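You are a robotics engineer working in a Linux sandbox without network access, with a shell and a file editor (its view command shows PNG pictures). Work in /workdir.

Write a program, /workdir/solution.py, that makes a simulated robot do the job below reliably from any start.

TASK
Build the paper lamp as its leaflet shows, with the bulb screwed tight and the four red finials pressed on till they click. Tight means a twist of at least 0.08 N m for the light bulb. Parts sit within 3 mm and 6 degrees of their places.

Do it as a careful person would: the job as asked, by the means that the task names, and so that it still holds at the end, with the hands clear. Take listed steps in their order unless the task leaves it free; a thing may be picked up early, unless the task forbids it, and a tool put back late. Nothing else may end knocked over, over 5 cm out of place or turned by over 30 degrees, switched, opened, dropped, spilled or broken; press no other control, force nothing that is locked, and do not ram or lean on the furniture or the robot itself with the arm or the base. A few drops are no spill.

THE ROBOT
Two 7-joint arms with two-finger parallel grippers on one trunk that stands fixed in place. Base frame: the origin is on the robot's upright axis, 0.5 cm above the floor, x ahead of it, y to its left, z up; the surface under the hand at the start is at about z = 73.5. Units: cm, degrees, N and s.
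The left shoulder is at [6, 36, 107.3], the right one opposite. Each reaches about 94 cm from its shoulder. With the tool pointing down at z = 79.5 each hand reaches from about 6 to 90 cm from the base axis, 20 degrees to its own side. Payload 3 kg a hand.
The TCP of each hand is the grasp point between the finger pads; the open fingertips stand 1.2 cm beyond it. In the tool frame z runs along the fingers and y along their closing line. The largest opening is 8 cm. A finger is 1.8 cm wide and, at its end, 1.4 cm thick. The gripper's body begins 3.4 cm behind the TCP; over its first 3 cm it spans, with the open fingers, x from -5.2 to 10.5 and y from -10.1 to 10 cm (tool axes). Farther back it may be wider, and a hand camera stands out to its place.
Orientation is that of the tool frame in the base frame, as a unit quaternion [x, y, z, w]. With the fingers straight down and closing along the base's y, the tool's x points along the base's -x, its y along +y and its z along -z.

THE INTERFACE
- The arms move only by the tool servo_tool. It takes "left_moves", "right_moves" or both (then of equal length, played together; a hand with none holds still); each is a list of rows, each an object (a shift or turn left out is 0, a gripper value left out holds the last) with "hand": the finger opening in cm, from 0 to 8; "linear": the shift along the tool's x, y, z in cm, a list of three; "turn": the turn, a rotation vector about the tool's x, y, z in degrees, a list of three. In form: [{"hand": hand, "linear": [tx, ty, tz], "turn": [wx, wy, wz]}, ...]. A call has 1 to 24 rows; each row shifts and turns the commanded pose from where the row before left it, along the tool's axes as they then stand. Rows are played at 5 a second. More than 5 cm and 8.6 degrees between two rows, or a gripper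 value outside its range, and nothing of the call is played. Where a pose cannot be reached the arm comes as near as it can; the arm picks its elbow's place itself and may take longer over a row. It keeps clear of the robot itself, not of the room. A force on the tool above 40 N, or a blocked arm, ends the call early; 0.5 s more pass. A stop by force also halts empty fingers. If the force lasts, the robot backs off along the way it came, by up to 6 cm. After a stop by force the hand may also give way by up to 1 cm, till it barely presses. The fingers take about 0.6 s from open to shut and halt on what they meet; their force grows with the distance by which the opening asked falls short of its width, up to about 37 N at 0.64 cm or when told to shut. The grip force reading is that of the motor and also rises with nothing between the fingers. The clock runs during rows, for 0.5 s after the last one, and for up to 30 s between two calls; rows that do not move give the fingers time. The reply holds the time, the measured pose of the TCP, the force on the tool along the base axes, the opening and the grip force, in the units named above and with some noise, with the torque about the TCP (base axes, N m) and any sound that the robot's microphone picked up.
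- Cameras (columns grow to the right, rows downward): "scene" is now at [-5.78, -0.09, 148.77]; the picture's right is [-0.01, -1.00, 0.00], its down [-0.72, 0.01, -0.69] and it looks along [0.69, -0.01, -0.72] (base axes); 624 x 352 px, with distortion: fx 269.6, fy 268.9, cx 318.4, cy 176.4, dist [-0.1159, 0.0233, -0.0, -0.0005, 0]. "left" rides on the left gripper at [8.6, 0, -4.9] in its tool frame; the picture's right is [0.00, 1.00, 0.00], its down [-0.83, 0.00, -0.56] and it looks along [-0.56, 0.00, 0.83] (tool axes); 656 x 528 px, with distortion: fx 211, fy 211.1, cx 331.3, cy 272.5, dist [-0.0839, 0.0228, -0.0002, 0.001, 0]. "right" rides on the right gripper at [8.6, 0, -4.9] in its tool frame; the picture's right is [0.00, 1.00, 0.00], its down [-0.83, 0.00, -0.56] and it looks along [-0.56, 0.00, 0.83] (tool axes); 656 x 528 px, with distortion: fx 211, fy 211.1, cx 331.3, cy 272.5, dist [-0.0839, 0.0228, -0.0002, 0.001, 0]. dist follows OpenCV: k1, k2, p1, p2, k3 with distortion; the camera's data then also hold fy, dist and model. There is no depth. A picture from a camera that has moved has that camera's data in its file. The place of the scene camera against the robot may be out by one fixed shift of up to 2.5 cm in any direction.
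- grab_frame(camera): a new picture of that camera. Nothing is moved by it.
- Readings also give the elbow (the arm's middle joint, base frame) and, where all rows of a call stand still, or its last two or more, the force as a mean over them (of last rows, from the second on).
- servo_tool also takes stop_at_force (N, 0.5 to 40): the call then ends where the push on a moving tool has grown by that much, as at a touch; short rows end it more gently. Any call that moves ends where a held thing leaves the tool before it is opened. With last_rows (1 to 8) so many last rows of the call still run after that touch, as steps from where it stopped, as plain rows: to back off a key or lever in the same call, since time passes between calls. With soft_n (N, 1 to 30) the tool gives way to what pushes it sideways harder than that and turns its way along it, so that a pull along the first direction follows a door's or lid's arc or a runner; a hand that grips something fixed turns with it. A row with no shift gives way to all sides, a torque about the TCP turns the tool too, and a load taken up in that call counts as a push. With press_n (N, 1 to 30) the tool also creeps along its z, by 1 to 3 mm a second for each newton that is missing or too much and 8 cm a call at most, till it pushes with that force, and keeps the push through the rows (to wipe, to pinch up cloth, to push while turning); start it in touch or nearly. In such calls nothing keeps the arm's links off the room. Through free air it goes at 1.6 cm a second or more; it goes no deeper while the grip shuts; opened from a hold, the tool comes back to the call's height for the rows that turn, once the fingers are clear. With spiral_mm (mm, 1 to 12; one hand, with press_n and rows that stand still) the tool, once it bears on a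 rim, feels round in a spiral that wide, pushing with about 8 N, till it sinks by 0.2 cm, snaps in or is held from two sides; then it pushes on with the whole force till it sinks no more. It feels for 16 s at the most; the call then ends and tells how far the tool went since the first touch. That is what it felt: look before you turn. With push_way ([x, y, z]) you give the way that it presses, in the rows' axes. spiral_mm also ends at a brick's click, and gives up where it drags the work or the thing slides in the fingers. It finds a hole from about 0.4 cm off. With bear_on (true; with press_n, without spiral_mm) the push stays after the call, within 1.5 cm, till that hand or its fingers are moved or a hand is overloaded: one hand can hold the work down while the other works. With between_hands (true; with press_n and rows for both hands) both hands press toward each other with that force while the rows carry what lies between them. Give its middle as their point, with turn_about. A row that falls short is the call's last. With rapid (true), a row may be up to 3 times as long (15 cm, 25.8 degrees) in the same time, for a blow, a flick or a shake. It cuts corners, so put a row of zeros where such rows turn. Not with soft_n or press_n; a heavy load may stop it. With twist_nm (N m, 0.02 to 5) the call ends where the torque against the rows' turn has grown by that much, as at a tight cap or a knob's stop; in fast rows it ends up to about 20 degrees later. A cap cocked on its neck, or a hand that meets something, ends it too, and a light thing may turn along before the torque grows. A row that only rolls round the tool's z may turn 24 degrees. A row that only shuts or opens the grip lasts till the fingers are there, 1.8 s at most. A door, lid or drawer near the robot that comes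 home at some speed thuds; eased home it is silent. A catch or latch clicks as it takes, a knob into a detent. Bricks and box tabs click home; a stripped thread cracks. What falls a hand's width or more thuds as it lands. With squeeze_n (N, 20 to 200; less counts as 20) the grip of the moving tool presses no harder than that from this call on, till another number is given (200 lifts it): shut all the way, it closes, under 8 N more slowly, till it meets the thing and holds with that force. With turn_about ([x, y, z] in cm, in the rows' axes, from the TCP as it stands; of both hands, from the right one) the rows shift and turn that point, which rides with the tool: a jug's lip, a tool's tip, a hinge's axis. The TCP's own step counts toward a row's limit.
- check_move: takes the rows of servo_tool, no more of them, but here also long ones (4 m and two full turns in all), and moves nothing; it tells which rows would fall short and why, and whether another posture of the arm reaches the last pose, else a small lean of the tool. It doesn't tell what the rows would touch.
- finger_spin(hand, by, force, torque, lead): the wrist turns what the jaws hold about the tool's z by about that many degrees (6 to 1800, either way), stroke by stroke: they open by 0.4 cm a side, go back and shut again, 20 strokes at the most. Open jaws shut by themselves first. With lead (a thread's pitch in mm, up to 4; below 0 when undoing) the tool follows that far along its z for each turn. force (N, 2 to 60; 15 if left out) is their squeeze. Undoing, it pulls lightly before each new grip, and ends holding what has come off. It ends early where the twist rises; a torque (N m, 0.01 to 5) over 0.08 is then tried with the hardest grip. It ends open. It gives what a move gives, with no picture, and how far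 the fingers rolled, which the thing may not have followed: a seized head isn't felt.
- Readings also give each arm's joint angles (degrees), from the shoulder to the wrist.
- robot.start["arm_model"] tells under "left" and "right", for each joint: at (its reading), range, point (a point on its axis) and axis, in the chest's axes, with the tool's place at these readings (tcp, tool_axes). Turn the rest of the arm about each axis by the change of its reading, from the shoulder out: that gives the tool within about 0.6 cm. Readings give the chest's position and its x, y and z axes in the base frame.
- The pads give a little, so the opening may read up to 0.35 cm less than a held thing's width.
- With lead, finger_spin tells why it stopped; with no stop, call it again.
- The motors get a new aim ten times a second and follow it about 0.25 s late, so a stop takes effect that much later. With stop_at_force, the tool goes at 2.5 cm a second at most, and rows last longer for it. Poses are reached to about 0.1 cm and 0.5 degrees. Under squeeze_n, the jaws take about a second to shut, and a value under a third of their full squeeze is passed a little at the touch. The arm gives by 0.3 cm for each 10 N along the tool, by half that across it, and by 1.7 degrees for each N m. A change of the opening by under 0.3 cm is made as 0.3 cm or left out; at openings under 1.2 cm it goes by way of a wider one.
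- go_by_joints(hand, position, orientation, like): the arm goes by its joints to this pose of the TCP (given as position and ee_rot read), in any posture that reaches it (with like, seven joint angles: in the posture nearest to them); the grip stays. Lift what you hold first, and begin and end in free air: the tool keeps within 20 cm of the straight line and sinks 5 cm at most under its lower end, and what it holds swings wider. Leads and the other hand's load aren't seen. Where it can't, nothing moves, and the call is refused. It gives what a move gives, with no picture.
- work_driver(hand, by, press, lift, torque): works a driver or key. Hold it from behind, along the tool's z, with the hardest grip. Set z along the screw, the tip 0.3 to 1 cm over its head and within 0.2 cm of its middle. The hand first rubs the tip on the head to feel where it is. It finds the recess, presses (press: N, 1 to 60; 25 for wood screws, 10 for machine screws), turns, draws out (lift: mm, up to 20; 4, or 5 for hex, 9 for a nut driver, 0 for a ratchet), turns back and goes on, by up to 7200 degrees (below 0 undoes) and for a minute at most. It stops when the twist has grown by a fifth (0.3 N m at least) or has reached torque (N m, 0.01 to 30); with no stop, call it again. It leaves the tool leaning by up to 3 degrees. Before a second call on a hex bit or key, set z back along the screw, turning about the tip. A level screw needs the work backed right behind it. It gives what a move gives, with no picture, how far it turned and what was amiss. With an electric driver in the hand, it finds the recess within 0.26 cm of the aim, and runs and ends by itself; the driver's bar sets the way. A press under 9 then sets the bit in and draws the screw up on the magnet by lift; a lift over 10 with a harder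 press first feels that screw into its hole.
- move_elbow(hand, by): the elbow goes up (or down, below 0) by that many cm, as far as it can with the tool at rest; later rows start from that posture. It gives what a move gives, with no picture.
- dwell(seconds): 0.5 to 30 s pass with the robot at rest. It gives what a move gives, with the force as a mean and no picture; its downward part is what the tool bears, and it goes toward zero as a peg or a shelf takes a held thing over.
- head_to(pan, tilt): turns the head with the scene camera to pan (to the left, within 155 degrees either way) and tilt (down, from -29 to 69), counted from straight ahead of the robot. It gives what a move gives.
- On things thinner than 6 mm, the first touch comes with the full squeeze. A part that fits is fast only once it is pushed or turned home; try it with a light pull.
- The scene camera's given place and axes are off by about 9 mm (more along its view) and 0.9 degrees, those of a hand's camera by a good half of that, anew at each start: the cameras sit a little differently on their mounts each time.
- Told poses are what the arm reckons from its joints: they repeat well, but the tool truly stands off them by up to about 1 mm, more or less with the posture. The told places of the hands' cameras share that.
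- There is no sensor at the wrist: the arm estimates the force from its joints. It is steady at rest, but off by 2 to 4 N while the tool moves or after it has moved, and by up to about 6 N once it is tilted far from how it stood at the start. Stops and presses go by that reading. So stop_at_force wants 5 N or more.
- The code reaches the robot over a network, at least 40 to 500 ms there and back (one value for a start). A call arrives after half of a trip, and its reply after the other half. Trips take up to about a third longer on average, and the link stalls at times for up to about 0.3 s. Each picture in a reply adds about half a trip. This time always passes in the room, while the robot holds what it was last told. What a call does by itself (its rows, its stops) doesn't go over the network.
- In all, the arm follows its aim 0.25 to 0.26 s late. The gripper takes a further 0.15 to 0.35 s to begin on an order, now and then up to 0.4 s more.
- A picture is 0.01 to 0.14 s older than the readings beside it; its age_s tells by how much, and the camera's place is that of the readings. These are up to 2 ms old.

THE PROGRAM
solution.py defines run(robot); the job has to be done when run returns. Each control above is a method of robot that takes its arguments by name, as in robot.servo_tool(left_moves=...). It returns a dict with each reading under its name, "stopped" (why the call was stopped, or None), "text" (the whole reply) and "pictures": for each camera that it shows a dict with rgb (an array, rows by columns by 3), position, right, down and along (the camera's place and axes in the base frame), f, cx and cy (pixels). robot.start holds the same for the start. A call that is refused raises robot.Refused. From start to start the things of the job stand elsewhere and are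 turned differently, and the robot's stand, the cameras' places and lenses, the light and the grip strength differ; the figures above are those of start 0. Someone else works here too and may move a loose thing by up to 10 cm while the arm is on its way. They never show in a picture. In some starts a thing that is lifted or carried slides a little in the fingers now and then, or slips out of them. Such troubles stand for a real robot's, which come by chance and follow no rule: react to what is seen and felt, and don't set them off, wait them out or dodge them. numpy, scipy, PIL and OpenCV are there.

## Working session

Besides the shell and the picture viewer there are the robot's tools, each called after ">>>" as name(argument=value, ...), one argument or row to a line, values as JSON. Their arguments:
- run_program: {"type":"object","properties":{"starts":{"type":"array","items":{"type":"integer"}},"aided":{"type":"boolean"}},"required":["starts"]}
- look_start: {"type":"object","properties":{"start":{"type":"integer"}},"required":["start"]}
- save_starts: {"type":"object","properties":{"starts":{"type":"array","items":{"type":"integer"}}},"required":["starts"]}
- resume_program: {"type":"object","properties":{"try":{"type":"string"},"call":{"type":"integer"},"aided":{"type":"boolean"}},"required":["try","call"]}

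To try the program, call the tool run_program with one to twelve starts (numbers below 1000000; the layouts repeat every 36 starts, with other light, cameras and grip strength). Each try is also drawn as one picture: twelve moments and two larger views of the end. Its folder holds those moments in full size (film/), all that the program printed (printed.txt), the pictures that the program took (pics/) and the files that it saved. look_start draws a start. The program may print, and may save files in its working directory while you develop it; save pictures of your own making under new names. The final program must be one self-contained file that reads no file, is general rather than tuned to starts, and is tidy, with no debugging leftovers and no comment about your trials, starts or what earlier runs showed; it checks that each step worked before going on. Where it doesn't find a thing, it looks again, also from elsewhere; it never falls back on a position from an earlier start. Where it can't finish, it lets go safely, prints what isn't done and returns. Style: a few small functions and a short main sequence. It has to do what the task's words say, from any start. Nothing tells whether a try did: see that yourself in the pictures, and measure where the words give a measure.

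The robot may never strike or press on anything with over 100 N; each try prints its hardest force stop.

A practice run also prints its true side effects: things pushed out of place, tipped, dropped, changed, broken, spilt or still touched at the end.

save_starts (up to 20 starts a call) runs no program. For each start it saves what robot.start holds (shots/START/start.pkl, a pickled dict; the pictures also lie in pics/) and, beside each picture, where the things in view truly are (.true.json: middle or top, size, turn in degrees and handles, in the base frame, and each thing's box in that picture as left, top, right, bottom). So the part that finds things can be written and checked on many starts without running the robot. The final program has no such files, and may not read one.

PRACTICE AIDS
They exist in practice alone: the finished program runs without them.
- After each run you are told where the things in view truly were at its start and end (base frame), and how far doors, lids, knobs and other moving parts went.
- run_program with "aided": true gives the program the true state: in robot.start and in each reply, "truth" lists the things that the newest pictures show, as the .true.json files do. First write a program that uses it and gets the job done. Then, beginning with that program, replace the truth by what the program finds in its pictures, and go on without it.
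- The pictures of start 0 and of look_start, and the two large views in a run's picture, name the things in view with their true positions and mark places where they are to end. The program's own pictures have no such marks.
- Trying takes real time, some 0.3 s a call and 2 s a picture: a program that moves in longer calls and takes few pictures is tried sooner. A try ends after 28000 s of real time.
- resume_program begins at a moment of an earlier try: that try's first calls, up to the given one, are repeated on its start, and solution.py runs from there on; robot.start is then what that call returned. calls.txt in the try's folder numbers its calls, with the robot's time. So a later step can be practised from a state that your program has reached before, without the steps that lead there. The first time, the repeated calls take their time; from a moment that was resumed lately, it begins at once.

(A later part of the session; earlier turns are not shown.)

View /workdir/dev/m.png

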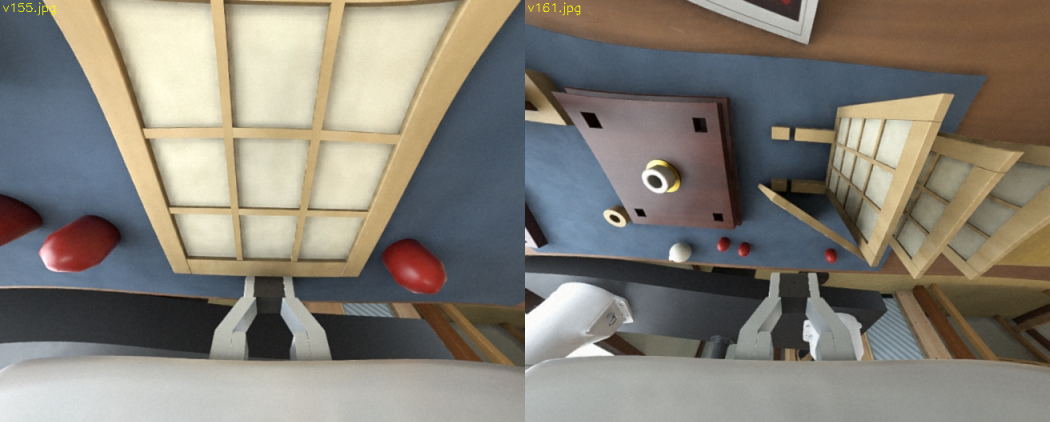

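```bash
cd /workdir && wc -l src/*.py && cat src/a_model.py src/b_arm.py
```

```text
  301 src/a_model.py
  136 src/b_arm.py
  296 src/c_plan.py
  260 src/d_see.py
  130 src/e_find.py
  262 src/f_handle.py
 1385 total
"""Builds the paper lamp on its plinth: bulb, four posts, four panels, top frame, four finials.

Every thing has a known shape and a pose that is fitted to the hand cameras' pictures. The same
shapes tell which grasps and ways are clear. Poses are 4 x 4 matrices; units are cm and degrees.
"""
import re
from collections import namedtuple
from copy import copy
from functools import cache
from itertools import product

import cv2
import numpy as np
from numpy.linalg import inv, norm
from scipy.spatial import KDTree
from scipy.spatial.transform import Rotation

RANDOM = np.random.default_rng(0)


class Trouble(Exception):
    """A step did not work."""


# ---------------------------------------------------------------- poses

def pose(x=0, y=0, z=0, yaw=0, pitch=0, roll=0):
    T = np.eye(4)
    T[:3, :3] = Rotation.from_euler("ZYX", [yaw, pitch, roll], degrees=True).as_matrix()
    T[:3, 3] = x, y, z
    return T


def apply(T, points):
    return np.asarray(points) @ T[..., :3, :3].swapaxes(-1, -2) + T[..., None, :3, 3]


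def raised(T, height):
    T = T.copy()
    T[..., 2, 3] += height
    return T


def between(a, b, share):
    change = inv(a) @ b
    part = pose(*share * change[:3, 3])
    part[:3, :3] = Rotation.from_rotvec(share * turn_of(change), degrees=True).as_matrix()
    return a @ part


def turn_of(T):
    return Rotation.from_matrix(T[:3, :3]).as_rotvec(degrees=True)


def unit(v):
    return v / (norm(v, axis=-1, keepdims=True) + 1e-12)


def dot(a, b):
    return (a * b).sum(-1)


def across(v, axis):
    """The direction nearest to v that is square to the axis."""
    return unit(v - dot(v, unit(axis))[..., None] * unit(axis))


UP = np.array([0, 0, 1])
DOWN = pose(pitch=180)
QUARTERS = [pose(yaw=a) for a in (0, 90, 180, 270)]


# ---------------------------------------------------------------- shapes

class Shape:
    """Boxes that block and hide; sharp edges (point, direction, weight); round skin (point, normal)."""

    def __init__(self):
        self.boxes, self.edges, self.skin = [], np.zeros((0, 7)), np.zeros((0, 6))

    def solid(self, half_x, half_y, low, high, x=0, y=0):
        self.boxes.append(np.array([[x - half_x, y - half_y, low], [x + half_x, y + half_y, high]]))
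        return self

    def line(self, a, b):
        way = np.subtract(b, a)
        steps = np.linspace(0, 1, 2 * int(norm(way) / 0.2) + 3)[1::2, None]
        weight = min(1, 3 / norm(way))
        self.edges = np.r_[self.edges, np.c_[a + steps * way, 0 * steps + [*unit(way), weight]]]

    def outline(self, corners, *levels):
        for a, b in zip(corners, np.roll(corners, 1, 0)):
            for z in levels:
                self.line([*a, z], [*b, z])
            if len(levels) > 1:
                self.line([*a, levels[0]], [*a, levels[1]])
        return self

    def box(self, half_x, half_y, low, high, x=0, y=0):
        self.outline(rectangle(half_x, half_y, x, y), low, high)
        return self.solid(half_x, half_y, low, high, x, y)

    def turned(self, heights, radii):
        slants = np.arctan2(-np.diff(radii), np.diff(heights))
        knots = np.c_[np.repeat(radii, 2)[1:-1], np.repeat(heights, 2)[1:-1], np.repeat(slants, 2)]
        r, z, slant = np.concatenate([np.linspace(a, b, int(norm(b - a) / 0.08) + 1, endpoint=False)
                                      for a, b in zip(knots, knots[1:])]).T
        out, up = np.cos(slant), np.sin(slant)
        self.skin = np.concatenate([np.c_[x * r, y * r, z, x * out, y * out, up] for x, y in circle(1, count=72)])
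        return self

    @property
    def core(self):
        """Points well inside the boxes."""
        return np.array([0.4 * np.array(corner) + 0.6 * box.mean(0) for box in self.boxes for corner in product(*box.T)])

    @cache
    def cloud(self, gap):
        """Points all over the boxes, at most gap apart."""
        axes = [[np.linspace(a, b, int((b - a) / gap) + 2) for a, b in box.T] for box in self.boxes]
        return np.array([p for box, grid in zip(self.boxes, axes) for p in product(*grid)
                         if (p == box).any()])


def rectangle(half_x, half_y, x=0, y=0):
    return np.array([[1, 1], [-1, 1], [-1, -1], [1, -1]]) * [half_x, half_y] + [x, y]


def circle(radius, x=0, y=0, count=32):
    angles = np.arange(count) * 2 * np.pi / count
    return np.c_[x + radius * np.cos(angles), y + radius * np.sin(angles)]


@cache
def fingers(opening):
    shape = Shape()
    for side in (1, -1):
        shape.solid(0.9, 0.7, -0.6, 1.2, y=side * (opening / 2 + 0.7))
        shape.solid(1.05, 1.3, -3.7, -1.2, y=side * (opening / 2 + 1.3))
    return shape


def kit_shapes():
    board = Shape().box(17, 38, TABLE, 0).box(2.4, 12.4, 0, 1.5, 11.5, 23.7)
    board.box(0.7, 10.95, 0, 1.6, 2.5, -24.9).box(0.7, 10.95, 0, 1.6, 9.5, -24.9)
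    board.solid(1.8, 1.8, 0, 1.6, -5, 13.5).outline(circle(1.8, -5, 13.5), 1.6)
    plinth = Shape().box(9, 9, 0, 1.36).box(8.4, 8.4, 1.36, 3.2).solid(1.5, 1.5, 3.2, 5.16)
    plinth.outline(circle(0.87), 5.16).outline(circle(1.62), 5.16)
    frame = Shape().outline(rectangle(7.8, 7.8), 0, 1.4).outline(rectangle(4.6, 4.6), 0, 1.4)
    for x, y in rectangle(PITCH, PITCH):
        plinth.outline(rectangle(0.735, 0.735, x, y), 3.2)
        frame.outline(circle(0.52, x, y), 1.4)
    for side in (PITCH, -PITCH):
        frame.solid(1.6, 7.8, 0, 1.4, x=side).solid(7.8, 1.6, 0, 1.4, y=side)
    groove = [[1.2, -1.2], [1.2, -0.38], [0.7, -0.38], [0.7, 0.38], [1.2, 0.38]]
    post = Shape().box(0.7, 0.7, 0, 1.4).solid(0.4, 0.4, 16.4, 18.9)
    for half_x, half_y, x, y in [(0.95, 0.95, -0.25, -0.25), (0.41, 0.41, 0.79, 0.79),
                                 (1.2, 0.41, 0, -0.79), (0.41, 1.2, -0.79, 0)]:
        post.solid(half_x, half_y, 1.4, 16.4, x, y)
    post.outline([[-1.2, -1.2], *groove, [1.2, 1.2], *np.flip(groove)], 1.4, 16.4)
    post.turned([16.4, 18.6, 18.9], [0.45, 0.45, 0.27])
    bulb = Shape().solid(0.8, 0.8, 0, 3.2).solid(1.5, 1.5, 3.2, 6.3)
    bulb.turned([0, 0.15, 1.75, 1.85, 2.8, 4, 4.7, 5.5, 6.23, 6.58],
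                [0, 0.7, 0.75, 0.85, 1.12, 1.75, 1.84, 1.72, 1.17, 0])
    finial = Shape().solid(1, 1, 0, 2.4)
    finial.turned([0, 0.03, 1.35, 1.7, 2, 2.25, 2.4, 2.5], [0.9, 1.05, 1.09, 1, 0.83, 0.58, 0.3, 0])
    leaflet = Shape().outline(rectangle(14.85, 21, x=14.85), 0)
    for x in np.arange(1.5, 30, 3):
        leaflet.solid(1.6, 21.5, -1, 0, x=x)
    return dict(board=board, plinth=plinth, frame=frame, post=post, bulb=bulb, finial=finial,
                panel=Shape().box(5.45, 0.3, 0, 14.9), leaflet=leaflet,
                room=Shape().solid(70, 5, 0, 100, y=WALL + 5).solid(70, 15, 0, 4, y=-CLUTTER - 15))


def grasps(holds, yaws, leans=range(-60, 61, 10), backs=(0,)):
    """Tool poses in a part's frame: each hold, turned round the part, leaning and drawn back."""
    turned = [pose(yaw=yaw) @ hold for hold, yaw in product(holds, yaws)]
    leaning = [pose(pitch=lean) @ pose(z=back) @ DOWN for lean, back in product(leans, backs)]
    return [a @ b for a, b in product(turned, leaning)]


def touches(yaws, leans):
    """Tool poses in which the fingertips just reach down to the origin."""
    return [raised(T, 0.9 * abs(T[2, 0])) for T in grasps([pose()], yaws, leans, [1.2])]


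def scoops():
    """Strokes in which a finger gets under an edge of a lying panel and swings it up about the opposite one.

    Each is a row of tool poses in the panel's frame, and comes with the pose in which the jaws then take it.
    """
    flips = [pose(z=7.45, yaw=yaw, pitch=pitch) @ pose(z=-7.45) for yaw, pitch in product((0, 180), (0, 180))]
    edges = [(pose(x, -0.3, 14.9), 14.9, (-20, 0, 20)) for x in (-4.4, -2, 0, 2, 4.4)]
    edges += [(pose(5.45 * s, -0.3, z, pitch=90 * s), 10.9, [-45 * s]) for s, z in product((1, -1), (10.5, 13))]
    for flip, (edge, length, leans), swing in product(flips, edges, (30, 55, 74)):
        swung = lambda share: flip @ edge @ pose(z=-length, roll=-share * swing) @ pose(z=length)
        pads = [swung(share) @ pose(roll=(share - 1) * swing) @ pose(0, SCOOP / 2 + 0.2, -0.3 - 1.9 * share)
                for share in (0, 0, 0.1, 0.25, 0.5, 0.75, 1)]
        pads[0][:3, 3] += 0.5 * swung(0)[:3, 2]
        for touch in touches((0, 180), leans):
            yield pads @ touch, swung(1) @ pose(y=SCOOP / 2 - 0.1) @ inv(edge)


SCOOP = 4       # the jaws' opening in a scoop
TABLE = -0.9    # the table's top, from the board's top
WALL = 59       # the wall on the left, from the board's middle
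CLUTTER = 51    # the same for other people's things on the right
PITCH = 6.2     # from the lamp's middle to a post's, along either side
SHAPES = kit_shapes()
HAND = (Shape().solid(2.3, 10.4, -7, -3.6).solid(3.2, 10.4, -11, -7).solid(1.1, 1.7, -8, -4.4, x=-4.1)
        .solid(4.5, 9, -20, -11.5))
HAND_POINTS = np.r_[HAND.cloud(2), Shape().solid(1.8, 2.2, -9, -4.1, x=9.3).cloud(2)]
ROUND, SQUARE = range(0, 360, 15), range(0, 360, 90)

GRASPS = dict(
    bulb=grasps([pose(z=4.75, roll=a) for a in range(-40, 41, 20)], ROUND, range(-100, 101, 10), [0.3])
    + grasps([pose(z=3.3, roll=77)], ROUND, ROUND, [0.3]),
    post=grasps([pose(z=15.7)], SQUARE) + grasps([pose(z=15.1)], SQUARE, range(-90, 91, 10), (0.8, 1.4))
    + grasps([pose(z=z) for z in (5, 9, 13)], SQUARE, (60, 90, 120), [0.7]),
    panel=grasps([pose(x, 0, z) for x in (0, -2, 2, -4.4, 4.4) for z in (14.1, 14.8)], (0, 180)),
    frame=grasps([pose(0, y, z) for y in (PITCH, -PITCH) for z in (1.4, 1.7)], SQUARE),
    finial=grasps([pose(x, 0, 1.45) for x in (0, -0.5, 0.5)], range(0, 360, 10), range(-60, 61, 5), (0, 0.85)))
SCOOPS = list(zip(*scoops()))

# The parts in the leaflet's order. A part's origin is the end that goes in first, over `depth` cm.
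# Each seat lists its equivalent poses on the plinth; `lying` is how the part lies on the board.
Kind = namedtuple("Kind", "width squeeze middle depth lying seats")
KINDS = dict(
    bulb=Kind(3.6, 20, 4.75, 0.8, pose(z=1.83, pitch=76.5) @ pose(z=-4.75),
              [[pose(z=4.45, yaw=a) for a in ROUND[::2]]]),
    post=Kind(2.4, 200, 8.9, 1.4, pose(-8.9, 0, 1.2, pitch=90),
              [[q @ pose(-PITCH, -PITCH, 1.8)] for q in QUARTERS]),
    panel=Kind(0.58, 200, 7.45, 15, pose(7.45, 0, 0.3, -90, 0, 90),
               [[q @ pose(0, PITCH, 3.2, a) for a in (0, 180)] for q in QUARTERS]),
    frame=Kind(3.2, 200, 0.7, 2.5, pose(), [[raised(q, 18.2) for q in QUARTERS]]),
    finial=Kind(2.1, 200, 1.2, 0.9, pose(),
                [[q @ pose(PITCH, PITCH, 19.8, a) for a in ROUND[::2]] for q in QUARTERS]))
RACKS = dict(post=[pose(11.5, 14.4 + 6.2 * i, 0.1) for i in range(4)],
             panel=[pose(6, -16.5 - 5.6 * i) for i in range(4)])


class Thing:
    """A shape, or a place for one, that rides on a base: the board, the plinth, a hand or none."""

    def __init__(self, name, local, base=None):
        self.name, self.shape, self.kind = name, SHAPES[name], KINDS.get(name)
        self.local, self.base = local, base
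        self.lost = self.unsure = self.done = False

    @property
    def T(self):
        return self.base.T @ self.local if self.base else self.local

    @property
    def middle(self):
        return self.T[:3, 3] + self.T[:3, 2] * (self.kind.middle if self.kind else 0)

    @property
    def upright(self):
        return self.T[2, 2] > 0.97

    @property
    def held(self):
        return isinstance(self.base, Arm)

    @property
    def seated(self):
        return bool(self.base) and self.base.name == "plinth"

    def width(self, grasp):
        """How wide it is between the jaws; only the bulb is ever taken end to end."""
        return np.where(abs(grasp[..., 2, 1]) > 0.9, 6.5, self.kind.width)

    def put(self, T, base=None):
        self.local, self.base = inv(base.T) @ T if base else T, base

    def pivot(self):
        """The frame in which its pose is corrected: the hand's, or a level one at its foot or middle."""
        if self.held:
            return self.base.T
        x, y, _ = self.T[:3, 1]
        return pose(*self.T[:3, 3] if self.upright else self.middle, np.degrees(np.arctan2(-x, y)))


class World:
    """The arms, and the things as they were last seen."""

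    def __init__(self, robot):
        reading, self.sounds, self.mishaps = dict(robot.start), set(), 0
        self.arms = [Arm(robot, reading, self.sounds, name, side) for name, side in (("left", 1), ("right", -1))]
        self.board, self.plinth = Thing("board", pose(60, 0, 75)), Thing("plinth", pose(60, 0, 75))
        self.things = [self.board, Thing("room", pose(), self.board)]
        self.things += [Thing(name, T, self.board) for name in RACKS for T in RACKS[name]]

    def named(self, name):
        return [thing for thing in self.things if thing.name == name]

    def on_board(self, T):
        return (inv(self.board.T) @ T)[..., :3, 3]


# ---------------------------------------------------------------- arms

UPPER_ARM, FOREARM = 32.7, 39.3
UNDERARM = np.array([(*point, side) for side in np.linspace(-5.5, 12.5, 7)
                     for point in [*circle(5.2, count=12)[4:8], *product(range(0, 30, 3), [5.2])]])
Limb = namedtuple("Limb", "wrist elbow inward span bend")    # inward: from the tool's axis to the wrist


class Arm:
    def __init__(self, robot, reading, sounds, name, side):
        self.robot, self.reading, self.sounds, self.name, self.side = robot, reading, sounds, name, side
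        self.shoulder = np.array([6, 36 * side, 107.3])
        self.load, self.opening, self.parked = None, self.width, False
        self.aim, self.readings = self.T, 1
        self.told_mount = inv(self.T) @ camera_pose(reading["pictures"][name])
        self.mount = self.told_mount

    @property
    def T(self):
        T = pose(*self.reading[self.name + "_position"])
        T[:3, :3] = Rotation.from_quat(self.reading[self.name + "_ee_rot"]).as_matrix()
        return T

    @property
    def width(self):
        return self.reading[self.name + "_grip_width"]

    def limb(self, position, axis):
        """How the arm stands, with its elbow upright, for a tool's position and pointing axis."""
        hub, bend = position - 20.7 * axis, 1
        back = self.shoulder - hub + 20 * UP
        for _ in range(3):
            inward = across(back, axis)
            wrist = hub + 8.8 * inward
            out = wrist - self.shoulder
            span = norm(out, axis=-1, keepdims=True)
            along = ((span ** 2 + UPPER_ARM ** 2 - FOREARM ** 2) / (2 * span)).clip(-UPPER_ARM, UPPER_ARM)
            elbow = self.shoulder + along * unit(out) + np.sqrt(UPPER_ARM ** 2 - along ** 2) * across(UP, out)
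            over = across(UP + unit(out * [1, 1, 0]), elbow - wrist)
            back, bend = unit(elbow - wrist) + 0.2 * over, np.minimum(bend, -dot(axis, over))
        return Limb(wrist, elbow, inward, span[..., 0], bend)

    def posture(self, T):
        """Position, pointing axis and last joint's angle: what changes evenly in a move."""
        inward = self.limb(T[..., :3, 3], T[..., :3, 2]).inward
        roll = self.side * np.degrees(np.arctan2(dot(inward, T[..., :3, 1]), dot(inward, T[..., :3, 0])))
        return np.concatenate([T[..., :3, 3], T[..., :3, 2], ((roll + 225) % 360 - 225)[..., None]], -1)

    def tool(self, posture):
        position, axis = posture[..., :3], unit(posture[..., 3:6])
        inward, roll = self.limb(position, axis).inward, np.radians(self.side * posture[..., 6:])
        x = np.cos(roll) * inward - np.sin(roll) * np.cross(axis, inward)
        T = np.tile(np.eye(4), (*x.shape[:-1], 1, 1))
        T[..., :3, :] = np.stack([x, np.cross(axis, x), axis, position], -1)
        return T

    def strain(self, T):
        """Grows to 1 where the arm is stretched or folded, its wrist straight or its last joint at an end."""
        limb, roll = self.limb(T[..., :3, 3], T[..., :3, 2]), self.posture(T)[..., 6]
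        return np.max([(abs(limb.span - 50) - 11.5) / 10, (0.62 - limb.bend) / 0.2, (abs(roll + 45) - 102) / 60], 0)

    def forearm(self, T):
        """Points under the wrist and the forearm, and points round the elbow."""
        wrist, elbow, inward, _, _ = self.limb(T[..., :3, 3], T[..., :3, 2])
        back, hinge = unit(elbow - 8 * UP - wrist), np.cross(T[..., :3, 2], inward)
        under = UNDERARM @ np.stack([back, unit(np.cross(back, hinge)), -self.side * hinge], -2)
        return wrist[..., None, :] + under, elbow[..., None, :] + np.c_[circle(10.5, count=12), [0] * 12]

    def tips(self):
        """Points on the fingers and on what they hold, in the tool's frame."""
        points = fingers(self.opening).cloud(1)
        return np.r_[points, apply(self.load.local, self.load.shape.cloud(1.5))] if self.load else points

    def call(self, control, **arguments):
        """Rows go on from the commanded pose; this keeps track of it, averaging over the readings."""
        try:
            reply = getattr(self.robot, control)(**arguments)
        except self.robot.Refused as refusal:
            self.aim = self.T
            raise Trouble(f"the {self.name} arm refuses: {refusal}") from None
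        self.reading.update(reply)
        self.sounds.update(re.findall(r"\w+", str(reply.get("heard", ""))))
        miss = inv(self.aim) @ self.T
        followed = not reply["stopped"] and norm(miss[:3, 3]) < 0.3 and norm(turn_of(miss)) < 1.2
        self.readings = min(self.readings + 1, 5) if followed and control == "servo_tool" else 1
        self.aim = between(self.aim, self.T, 1 / self.readings)
        self.check_load()
        return reply

    def check_load(self):
        part = self.load
        if part and abs(self.width - self.opening) > 0.1 + 0.25 * self.opening ** 0.5:
            part.put(part.T)
            part.lost, self.load = True, None
            self.grip(max(self.opening, self.width) + PLAY)
            raise Trouble(f"the {part.name} is not in the {self.name} hand")

    def play(self, poses, **options):
        """One row for each pose."""
        for start in range(0, len(poses), 24):
            rows = []
            for T in poses[start:start + 24]:
                change, self.aim = inv(self.aim) @ T, T
                rows.append(dict(linear=change[:3, 3].tolist(), turn=turn_of(change).tolist()))
            reply = self.call("servo_tool", **{self.name + "_moves": rows}, **options)
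            if reply["stopped"] or not np.allclose(self.aim, T, atol=[0.005] * 3 + [0.2]):
                break
        return reply

    def move(self, *poses, step=4.6, **options):
        """Goes straight from pose to pose, in rows of at most step cm."""
        path = []
        for a, b in zip((self.aim, *poses), poses):
            count = int(max(norm((b - a)[:3, 3]) / step, norm(turn_of(inv(a) @ b)) / 8.2)) + 1
            path += [between(a, b, (i + 1) / count) for i in range(count)]
        return self.play(path + path[-1:], **options)

    def grip(self, opening, squeeze=200):
        self.call("servo_tool", **{self.name + "_moves": [dict(hand=float(min(opening, 8)))]}, squeeze_n=squeeze)
        self.opening = self.width

    def look(self):
        """A new view. Its camera pose also tells the tool's pose, more finely than the readings."""
        picture = self.robot.grab_frame(camera=self.name)["pictures"][self.name]
        T = camera_pose(picture) @ inv(self.told_mount)
        self.reading[self.name + "_position"] = T[:3, 3]
        self.reading[self.name + "_ee_rot"] = Rotation.from_matrix(T[:3, :3]).as_quat()
        return View(self, picture)


def camera_pose(picture):
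    T = np.eye(4)
    T[:3] = np.transpose([picture[key] for key in ("right", "down", "along", "position")])
    return T
```

```bash
cd /workdir && cat src/c_plan.py
```

```text
# ---------------------------------------------------------------- planning

CLEAR, HEADROOM = 1.6, 0.8    # room kept beside and under a travelling hand
PLAY = 0.9                    # how much wider than a part the fingers open
READY = pose(z=-2.8)          # where the fingers come from, and go back to
AWKWARD = 3                   # the extra effort that it is worth moving a part to avoid
OVERLAP = 20                  # how far a hand may go into the other's half of the board


class Relief:
    """The heights of all things but one, to tell where a hand has room."""
    CELL, CORNER, SIZE = 0.2, np.array([0, -90]), np.array([650, 900])

    def __init__(self, world, without=None):
        self.heights = np.full(self.SIZE, world.board.T[2, 3] + TABLE, np.float32)
        self.widened = {}
        boxes = [apply(thing.T, list(product(*box.T)))
                 for thing in world.things if thing is not without for box in thing.shape.boxes]
        for corners in sorted(boxes, key=lambda c: c[:, 2].max()):
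            hull = cv2.convexHull(np.stack(self.cells(corners)[::-1], 1))
            cv2.fillConvexPoly(self.heights, hull, corners[:, 2].max())

    def cells(self, points):
        return tuple(np.clip((points[..., i] - self.CORNER[i]) / self.CELL + 0.5, 0, self.SIZE[i] - 1)
                     .astype(np.int32) for i in (0, 1))

    def depth(self, points, margin):
        """How far a set of points has to rise to clear everything within margin of it."""
        size = 2 * round(margin / self.CELL) + 1
        if size not in self.widened:
            disc = cv2.getStructuringElement(cv2.MORPH_ELLIPSE, (size, size))
            self.widened[size] = cv2.dilate(self.heights, disc)
        return (self.widened[size][self.cells(points)] - points[..., 2]).max(-1)

    def rise(self, arm, T, tips, margin):
        """The same for tool poses T: for the tips (fingers and load), the hand and the forearm."""
        forearm, elbow = arm.forearm(T)
        return np.max([self.depth(apply(T, tips), margin), self.depth(apply(T, HAND_POINTS), 0.2 + 1.1 * margin),
                       self.depth(forearm, 1.2 + 1.5 * margin) + 0.6, self.depth(elbow, CLEAR)], 0)

    def above(self, arm, T, tips, least=0, margin=CLEAR):
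        """The tool poses straight over T from which it is safe to travel."""
        return raised(T, np.maximum(self.rise(arm, T, tips, margin) + HEADROOM + 0.05, least))


def route(world, arm, goal):
    """Tool poses from here to straight over the goal, round whatever is in the way."""
    relief, tips = Relief(world, arm.load), arm.tips()
    first, last = (arm.posture(relief.above(arm, T, tips)) for T in (arm.T, goal))
    tries = [np.array([first, last])]
    for size in np.linspace(2, 30, 400):
        vias = np.array([first, last])
        vias += RANDOM.uniform(0, 1, (2, 1)) ** 3 * (vias[::-1] - vias)
        vias[:, :3] += size * RANDOM.uniform([-1, -0.6, -0.2], [0.2, 0.6, 1], (2, 3))
        vias[:, 3:6] = unit(vias[:, 3:6] - size / 5 * RANDOM.uniform(0, 1, (2, 1)) ** 3 * UP)
        tries.append(np.array([first, *vias, last]))
    rows = lambda path: abs(np.diff(path, axis=0) / [4, 4, 4, 0.14, 0.14, 0.14, 8]).max(1)
    for path in sorted(tries, key=lambda path: rows(path).sum() + len(path)):
        legs = [arm.tool(np.linspace(a, b, 4 * int(n) + 5))
                for a, b, n in zip(path, path[1:], rows(path))]
        if all((arm.strain(leg[1:]) < 1).all() and (relief.rise(arm, leg, tips, CLEAR) < -HEADROOM).all()
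               for leg in legs):
            return [legs[0][0]] + [T for leg in legs for T in leg[4::4]]
    raise Trouble(f"the {arm.name} hand has no clear way")


def follow(arm, poses):
    if arm.move(*poses)["stopped"] or not np.allclose(arm.T, poses[-1], atol=[0.06] * 3 + [1.2]):
        raise Trouble(f"the {arm.name} hand was stopped on its way")


def easy_pose(world, arm, T):
    """A pose like T that the arm reaches with ease, clear of the trunk and of all things."""
    postures = np.tile(arm.posture(T), (500, 1))
    postures[:, :2] += np.linspace(0, 40, 500)[:, None] * unit(RANDOM.normal(size=(500, 2)))
    postures[:, 6] = postures[:, 6].clip(-185, 95)
    poses = Relief(world, arm.load).above(arm, arm.tool(postures), arm.tips())
    easy = (arm.strain(poses) < 0.8) & (apply(poses, [[0, 0, -20]])[:, 0, 0] > 32)
    easy &= arm.side * world.on_board(poses)[:, 1] > -OVERLAP
    if not easy.any():
        raise Trouble(f"the {arm.name} hand has no room there")
    return poses[easy.argmax()]


def straighten(arm):
    """Sets the elbow upright, as the plans have it, where it has drifted aside."""
    position, axis = arm.aim[:3, 3], arm.aim[:3, 2]
    wrist, elbow, inward, _, _ = arm.limb(position, axis)
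    if norm(elbow - arm.reading[arm.name + "_elbow"]) > 1.2:
        level, hinge = unit(np.cross(UP, wrist - arm.shoulder)), np.cross(axis, inward)
        swing, twist = arm.side * np.degrees(np.arctan2(
            [level[0], np.cross(level, hinge) @ unit(elbow - wrist)], [level[1], level @ hinge]))
        _, lift, _, fold, _, bend, _ = arm.reading[arm.name + "_joint angles"]
        arm.call("go_by_joints", hand=arm.name, position=position.tolist(),
                 orientation=Rotation.from_matrix(arm.aim[:3, :3]).as_quat().tolist(),
                 like=[swing, lift, 0, fold, twist, bend, arm.posture(arm.aim)[6]])


def go(world, arm, goal):
    poses = route(world, arm, goal)
    for stretch in np.array_split(poses, len(poses) // 8 + 1):
        follow(arm, stretch)
        straighten(arm)


def park(world, arm):
    """Takes a hand to its end of the board."""
    go(world, arm, easy_pose(world, arm, world.board.T @ pose(-2, 42 * arm.side, 32, 90 * arm.side) @ DOWN))
    arm.parked = True


def travel(world, arm, goal):
    """Takes the hand to the clear place over the goal, with the other hand out of its way."""
    for other in world.arms:
        if other is not arm and not other.parked:
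            park(world, other)
    arm.parked = False
    go(world, arm, goal)


def overlook(world, arm, T):
    travel(world, arm, easy_pose(world, arm, T @ DOWN))
    return arm.look()


def awkwardness(world, part, places, grasps, openings):
    """How awkward it is to come at the part, by arm, place and grasp; infinite where it cannot be."""
    relief, body, shut = Relief(world, part), part.shape.cloud(1.5), fingers(0.01).cloud(1)
    opened = shut + np.sign(shut) * [0, 0.5, 0] * np.resize(openings, (len(grasps), 1, 1))
    costs = np.full((2, len(places), len(grasps)), np.inf)
    for (a, arm), (p, place) in product(enumerate(world.arms), enumerate(places)):
        T = place.T @ grasps
        some = np.flatnonzero((T[:, 2, 2] < -0.45) & (abs(T[:, 2, 1]) < 0.45) & (arm.strain(T) < 1)
                              & (arm.side * world.on_board(place.T)[1] > -OVERLAP))
        some = some[relief.rise(arm, T[some], opened[some], 0) < -0.1]
        T, ready, tips = T[some], T[some] @ READY, opened[some]
        lift = relief.depth(apply(place.T, body), CLEAR) + HEADROOM
        strain = np.maximum(arm.strain(relief.above(arm, T, tips, lift)), arm.strain(relief.above(arm, ready, tips)))
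        cost = 6 * (1 + T[:, 2, 2]) + 4 * abs(T[:, 2, 1]) + 2 * strain.clip(0) ** 4
        cost += sum(1.5 * (relief.rise(arm, T, tips, margin) > -0.1) for margin in (0.2, 0.4, 0.8))
        costs[a, p, some] = np.where((relief.rise(arm, ready, tips, 0) < 0) & (strain < 0.96), cost, np.inf)
    return costs + RANDOM.uniform(0, world.mishaps / 3, len(grasps))    # after a mishap, others get a chance


def efforts(world, part, places, grasps):
    """The same for holding it: best near its end that goes in, and not end to end."""
    costs = awkwardness(world, part, places, grasps, part.width(grasps) + PLAY)
    return costs + 0.3 * abs(grasps[:, :3, 3]).sum(1) + 8 * grasps[:, 2, 1] ** 2


def easiest(world, part, holds):
    """The hand and the hold that come at a standing part with the most ease."""
    holds = np.array(holds)
    costs = efforts(world, part, [part], holds)[:, 0]
    costs += [abs(arm.posture(part.T @ holds)[:, 6] + 45) / 200 + arm.parked for arm in world.arms]
    if np.isinf(costs.min()):
        raise Trouble(f"no hand can get over the {part.name}")
    a, h = np.unravel_index(costs.argmin(), costs.shape)
    return world.arms[a], holds[h]


def usable_grasps(part):
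    """The grasps that keep the part off the gripper's body, after the one that it is held in."""
    grasps = np.array(GRASPS[part.name])
    inside = apply(inv(grasps), part.shape.cloud(0.8))
    hits = np.any([((inside > low) & (inside < high)).all(2).any(1) for low, high in HAND.boxes], 0)
    return np.array([inv(part.local)] * part.held + list(grasps[~hits]))


def vacant(world, place, part):
    return all(norm(thing.middle - place.middle) > 1.8 for thing in world.named(part.name) if thing is not part)


def seats(world, part):
    """The free seats for a part, the farthest first; each is a list of equivalent places."""
    places = [[Thing(part.name, T, world.plinth) for T in seat] for seat in part.kind.seats]
    return sorted((seat for seat in places if vacant(world, seat[0], part)), key=lambda seat: -seat[0].T[0, 3])


def holders(world, part):
    """The free holes and slots that hold a post or a panel upright, whichever way round."""
    if part.name not in RACKS:
        return []
    poses = [(T, world.board) for T in RACKS[part.name]] + [(seat[0], world.plinth) for seat in part.kind.seats]
    turns = QUARTERS if part.name == "post" else QUARTERS[::2]
    places = [Thing(part.name, T @ turn, base) for (T, base), turn in product(poses, turns)]
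    return [place for place in places if vacant(world, place, part)]


def open_places(world, part, room, count):
    """Some places on the board where the part can lie with room all round."""
    relief, poses = Relief(world, part), []
    for yaw, turn in product(ROUND, QUARTERS):
        T = np.tile(pose(yaw=yaw) @ part.kind.lying @ turn, (1000, 1, 1))
        T[:, :2, 3] += RANDOM.uniform([-14, -35], [14, 35], (1000, 2))
        under = apply(T, part.shape.cloud(2)) * [1, 1, 0]
        free = relief.depth(apply(world.board.T, under), room) < 0.1
        poses += list(T[free & (abs(under) <= [16.5, 38, 0]).all((1, 2))])
    return [Thing(part.name, T, world.board) for T in RANDOM.permutation(poses)[:count]]


def rests(world, part):
    """Places where the part can be put down, to be taken up in another way or by the other hand."""
    return holders(world, part) + (open_places(world, part, 2, 70) if part.name != "panel" else [])


Step = namedtuple("Step", "arm part grasp place")


def first_step(world, part, goals, stops):
    """The first step of the easiest way to one of the goals, direct or by the stops, if there is any."""
    places, grasps = [part] + stops + goals, usable_grasps(part)
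    first = grasps[:1] if part.held else grasps[efforts(world, part, [part], grasps).min((0, 1)) < np.inf]
    if not len(first):
        return None
    grasps = grasps if stops else first
    costs = efforts(world, part, places, grasps)
    if part.held:
        costs[:, 0] = np.inf
        costs[world.arms.index(part.base), 0, 0] = 0
    hops = np.array([(costs[:, [i]] + costs).min((0, 2)) for i in range(1 + len(stops))]) + 8
    hops += [5 * (not place.upright) for place in places]
    togo = np.array([0 if place in goals else np.inf for place in places])
    for _ in range(2):
        togo[1:len(hops)] = (hops[1:] + togo).min(1)
    p = np.argmin(hops[0] + togo)
    a, g = np.unravel_index(np.argmin(costs[:, 0] + costs[:, p]), costs[:, 0].shape)
    return Step(world.arms[a], part, grasps[g], places[p]) if p else None


def seating_step(world, parts):
    """The next step in filling the farthest free seat. A part that is seated only moves to a farther one."""
    parts = sorted(parts, key=lambda part: (part.seated, norm((part.middle - world.plinth.middle)[:2])))
    for rank, relay, part in product(range(4), (False, True), parts):
        for seat in seats(world, part)[rank:rank + 1]:
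            if not part.seated or (seat[0].T[0, 3] > part.T[0, 3] + 0.01 and not relay):
                if step := first_step(world, part, seat, rests(world, part) if relay else []):
                    return step


def rescue_step(world):
    """Moves a finial that the finished lamp would shut in, as soon as a hand can get at it."""
    later = copy(world)
    later.things = [thing for thing in world.things if not thing.kind or thing.name == "finial"]
    later.things += [Thing(name, seat[0], world.plinth) for name in KINDS for seat in KINDS[name].seats]
    for part in world.named("finial"):
        effort = lambda when, places: efforts(when, part, places, np.array(GRASPS["finial"])).min((0, 2))
        if not part.seated and effort(later, [part]) > effort(world, [part]) + AWKWARD:
            places = open_places(world, part, 3, 50)
            places = [place for place, cost in zip(places, effort(later, places)) if cost < AWKWARD / 2]
            if step := first_step(world, part, places, []):
                return step


def clearing_step(world, part):
    """Moves away the loose post or finial that is most in the way to a part."""
    distance = lambda thing: norm(apply(thing.T, thing.shape.cloud(2)) - part.middle, axis=1).min()
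    for other in sorted(world.named("post") + world.named("finial"), key=distance):
        near, far = (20, 6) if other.name == "post" else (part.kind.middle + 6, 20)
        if other is not part and other.upright and not other.seated and distance(other) < near:
            places = [place for place in open_places(world, other, 1.2, 2000) if distance(place) > far]
            if step := first_step(world, other, places, []):
                return step


def stroke_efforts(world, part, places, strokes, opening):
    costs = awkwardness(world, part, places, np.concatenate(strokes), opening)
    return costs.reshape(2, len(places), len(strokes), len(strokes[0])).max(3)


def stroke_step(world, part, strokes, ends, opening):
    """The easiest of the strokes, if any can be made; each leaves the part at its end."""
    costs = stroke_efforts(world, part, [part], strokes, opening)
    a, _, s = np.unravel_index(costs.argmin(), costs.shape)
    if costs.min() < np.inf:
        return Step(world.arms[a], part, strokes[s], Thing(part.name, part.T @ ends[s]))


def pushing_step(world, part, hopeful):
    """A straight, free push that takes a lying part to where a hand can get it or, if hopeful, anywhere."""
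    relief, body = Relief(world, part), part.shape.cloud(1)
    body = apply(part.T, body - (body - part.kind.middle * UP).clip(-0.4, 0.4))
    shifts = [shift for length in range(2, 25, 2) for shift in np.c_[circle(length, count=48), [0] * 48]
              if relief.depth(body + np.linspace(0, shift, length)[:, None], 0).max() < 0
              and world.on_board(pose(*part.middle + shift))[0] > -15.5]
    ends = [Thing(part.name, pose(*shift) @ part.T) for shift in shifts]
    costs = (stroke_efforts(world, part, ends, SCOOPS[0], SCOOP) if part.name == "panel"
             else efforts(world, part, ends, usable_grasps(part))).min((0, 2))
    costs = np.minimum(costs + [norm(shift) / 3 for shift in shifts], RANDOM.uniform(50, 60, len(shifts)))
    for i in np.argsort(costs)[:None if hopeful else sum(costs < 50)]:
        ahead = pose(*part.middle, np.degrees(np.arctan2(shifts[i][1], shifts[i][0])))
        x, y, z = min(apply(inv(ahead), body), key=lambda p: p[0] + abs(p[1]) + p[2])
        tips = [ahead @ pose(x + abs(y) + d, 0, z - 0.08) for d in np.linspace(-3, norm(shifts[i]) - 1.5, 9)]
        strokes = [inv(part.T) @ tips @ touch for touch in touches(ROUND[::2], range(-45, 46, 15))]
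        if step := stroke_step(world, part, strokes, [inv(part.T) @ ends[i].T] * len(strokes), 0):
            return step
```

```bash
cd /workdir && cat src/f_handle.py
```

```text
# ---------------------------------------------------------------- handling

def refit(world, thing, views, spread, focus=None):
    """Corrects a thing's pose, unless the views show that it is not there; tells which."""
    before = thing.local
    there = fit(world, thing, views, spread, focus=focus, hidden=0.7) > SEEN
    if not there:
        thing.local = before
    return there


def confirm(world, thing, views):
    """Measures a thing anew. If it is gone or has moved much, the step has to be planned again."""
    before = thing.middle
    thing.lost = not refit(world, thing, views, CLOSE[thing.name])
    if thing.lost or norm(thing.middle - before) > 0.8:
        raise Trouble(f"the {thing.name} is not where it was")


def sits_fast(world, arm, views):
    """Measures what a hand holds, which is alike in all its views; tells if it has not slid."""
    views = [copy(view) for view in views]
    for view in views:
        view.tool = arm.T
    part = arm.load
    usual, T = fit(world, part, views, HELD[part.name], hidden=0.7), part.T
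    swings = range(-48, 49, 8) if len(part.shape.edges) else [0]    # a round part does not show its turn
    slid = [arm.T @ pose(z=z, pitch=angle) @ part.local for z, angle in product((0, 1), swings)]
    if usual < 0.55 and best_match(world, part, slid, views, SLID[part.name]) > max(usual + 0.15, SEEN):
        return False
    part.put(T, arm)
    return True


def reach(world, arm, part, grasp, opening):
    """Brings the fingers to a part, looking at it on the way."""
    arm.grip(opening)
    travel(world, arm, part.T @ grasp @ READY)
    confirm(world, part, [arm.look()])
    follow(arm, [part.T @ grasp @ READY])
    confirm(world, part, [arm.look()])
    T = part.T @ grasp
    if arm.move(T @ READY, T, step=0.4, stop_at_force=7)["stopped"]:
        withdraw(world, arm)
        raise Trouble(f"the fingers met something by the {part.name}")


def withdraw(world, arm):
    follow(arm, [arm.aim @ READY, Relief(world).above(arm, arm.aim @ READY, arm.tips())])


def seize(world, arm, part, grasp):
    arm.grip(0, part.kind.squeeze)
    miss = inv(arm.T) @ part.T @ grasp    # the jaws centre the part, but only across themselves
    part.put(arm.T @ pose(miss[0, 3], 0, miss[2, 3], pitch=turn_of(miss)[1]) @ inv(grasp), arm)
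    arm.load, arm.opening, part.done = part, float(part.width(grasp)), False
    arm.check_load()
    follow(arm, [Relief(world, part).above(arm, arm.aim, arm.tips(), 2)])


def take_aim(world, arm, place, depth, views):
    """Measures the held part and the way into its place, from both sides and from straight above."""
    relief, T = Relief(world, arm.load), raised(place.T @ inv(arm.load.local), depth + 3)
    for side in (3, -3, 0):
        spot = relief.above(arm, T @ pose(y=side), arm.tips())
        if not side or arm.strain(spot) < 0.96:
            go(world, arm, spot)
            views.append(arm.look())
    sits_fast(world, arm, views)
    confirm(world, place.base, views)
    refit(world, place.base, views, (0.1, 0.1, 0.05, 0.3, 0, 0), focus=raised(place.T, depth)[:3, 3])


def insert(world, arm, place):
    """Lowers the held part into its place, each time a little aside if it meets a rim; tells if it is in."""
    part = arm.load
    depth = part.kind.depth if place.seated else 1.6
    gap = lambda: part.T[2, 3] - place.T[2, 3]
    views = [arm.look()]
    sits_fast(world, arm, views)
    travel(world, arm, place.T @ inv(part.local))
    for attempt in range(12):
        take_aim(world, arm, place, depth, [] if attempt else views)
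        aside = pose(yaw=137.5 * attempt)[:3, 0] * 0.11 * attempt ** 0.5
        T = pose(*aside) @ place.T @ inv(part.local)
        follow(arm, [raised(T, depth + 2), raised(T, depth + 0.6)])
        for height, step, force in (depth - 0.5, 0.1, 5), (0.3, 0.4, 8), (-0.3, 0.1, 6):
            if arm.move(raised(T, height), step=step, stop_at_force=force)["stopped"] or gap() > height + 0.3:
                break
        if part.name == "bulb" and place.seated and 0.38 < gap() < 1.1:    # it is short enough to feel its way
            arm.play([arm.aim] * 3, press_n=8, spiral_mm=4, push_way=(-arm.aim[2, :3]).tolist())
        if gap() < min(0.65, 0.62 * depth) and sits_fast(world, arm, [arm.look()]):
            return True
        follow(arm, [raised(T, depth + 1)])
    return False


def release(world, arm, place):
    part, arm.load = arm.load, None
    arm.grip(arm.width + PLAY)
    part.put(place.T)
    withdraw(world, arm)
    part.lost = not refit(world, part, [arm.look()], CLOSE[part.name]) or part.unsure


def put_down(world, arm):
    """Frees a hand: puts its part in a safe place, or else sets it down where it is."""
    part = arm.load
    step = first_step(world, part, [place for place in rests(world, part) if not place.seated], [])
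    if step and insert(world, arm, step.place):
        return release(world, arm, step.place)
    arm.move(raised(arm.aim, -30), step=0.4, stop_at_force=6)
    release(world, arm, part)


def transfer(world, step):
    arm, part, grasp, place = step
    world.sounds.clear()
    if not part.held:
        reach(world, arm, part, grasp, part.width(grasp) + PLAY)
        seize(world, arm, part, grasp)
    if not insert(world, arm, place):
        put_down(world, arm)
        raise Trouble(f"the {part.name} does not go in")
    release(world, arm, place)


def nudge(world, step, opening):
    """Moves a part by a stroke of the fingers."""
    arm, part, stroke, place = step
    reach(world, arm, part, stroke[0], opening)
    arm.move(*part.T @ stroke[1:], step=0.5, stop_at_force=9)
    part.put(place.T)


def push(world, step):
    nudge(world, step, 0)
    withdraw(world, step.arm)


def scoop_up(world, step):
    nudge(world, step, SCOOP)
    seize(world, step.arm, step.part, inv(step.part.T) @ step.arm.T)


def screw_tight(world, bulb):
    """Takes the bulb from straight above and turns it till it resists."""
    arm, hold = easiest(world, bulb, grasps([pose(z=4.75)], ROUND, [0]))
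    reach(world, arm, bulb, hold, bulb.kind.width + PLAY)
    for _ in range(5):
        if stop := arm.call("finger_spin", hand=arm.name, by=720, force=15, torque=0.13, lead=2.8)["stopped"]:
            break
    arm.grip(bulb.kind.width + PLAY)
    withdraw(world, arm)
    if "torque" not in str(stop):
        raise Trouble("the bulb does not get tight")
    bulb.local = pose(z=3.7)
    world.plinth.lost = not refit(world, world.plinth, [arm.look()], CLOSE["plinth"])


def press_home(world, finial):
    """Presses a finial down with the shut fingers, ever harder, till it has clicked."""
    arm, hold = easiest(world, finial, grasps([pose(z=1.4)], ROUND, (-15, 0, 15), [3.1]))
    reach(world, arm, finial, hold, 0)
    start = arm.aim
    for force in (15, 25, 34):
        arm.move(raised(start, -4.5), step=0.19, stop_at_force=force)
        follow(arm, [start])
        if world.sounds & {"snap", "click"}:
            settle(world, finial)
            finial.local = raised(finial.local, -0.2)
            return withdraw(world, arm)
    finial.lost = True
    raise Trouble("a finial does not click")


# ---------------------------------------------------------------- the job

FASTEN = dict(bulb=screw_tight, finial=press_home)


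def settle(world, part):
    """Tells whether a part stands in a seat; if so, it rides on the plinth from now on."""
    for place in sum(seats(world, part), []):
        miss = inv(place.T) @ part.T
        if not part.held and norm(miss[:3, 3]) < 0.8 and norm(turn_of(miss) / [8, 8, 20]) < 1:
            part.put(place.T, world.plinth)
    return part.seated


def work_free(world, part):
    """Takes one step toward getting hold of a part that no hand can take as it lies."""
    if part.name == "panel" and (step := stroke_step(world, part, *SCOOPS, SCOOP)):
        return scoop_up(world, step)
    for hopeful in (False, True):
        if hopeful and (step := clearing_step(world, part)):
            return transfer(world, step)
        if step := pushing_step(world, part, hopeful):
            push(world, step)
            break
    part.lost = True
    raise Trouble(f"a {part.name} lies where no hand can take it")


def advance(world, parts):
    """Takes one step toward having these parts built in."""
    for thing in world.things:
        if thing.lost:
            search(world, thing)
    for part in parts:
        if settle(world, part):
            if part.name in FASTEN:
                FASTEN[part.name](world, part)
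            part.done, world.mishaps = True, 0
            return
    for arm in world.arms:
        if arm.load:
            step = arm.load in parts and seating_step(world, [arm.load])
            return transfer(world, step) if step else put_down(world, arm)
    movable = [part for part in world.named(parts[0].name) if part in parts or part.name in RACKS]
    step = (rescue_step(world) or seating_step(world, [part for part in parts if not part.upright])
            or seating_step(world, [part for part in movable if part.upright]))
    return transfer(world, step) if step else work_free(world, parts[0])


def install(world, name):
    """Builds in all parts of a kind; after a mishap it looks and plans anew."""
    for _ in range(50):
        parts = [part for part in world.named(name) if not part.done]
        if not parts:
            return
        try:
            advance(world, parts)
        except Trouble as trouble:
            world.mishaps += 1
            if world.mishaps > 8:
                raise
            print(f"Trying again: {trouble}.")
    raise Trouble(f"a {name} takes too many steps")


def clear_hands(world):
    for arm in world.arms:
        try:
            if arm.load:
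                put_down(world, arm)
            park(world, arm)
        except Trouble as trouble:
            print(f"The {arm.name} hand is not clear: {trouble}.")


def run(robot):
    world, to_do = World(robot), list(KINDS)
    try:
        survey(world)
        for name in KINDS:
            install(world, name)
            to_do.remove(name)
        print("The lamp is built.")
    except Trouble as trouble:
        print(f"Stopping: {trouble}. Not done: {', '.join(to_do)}.")
    clear_hands(world)
```

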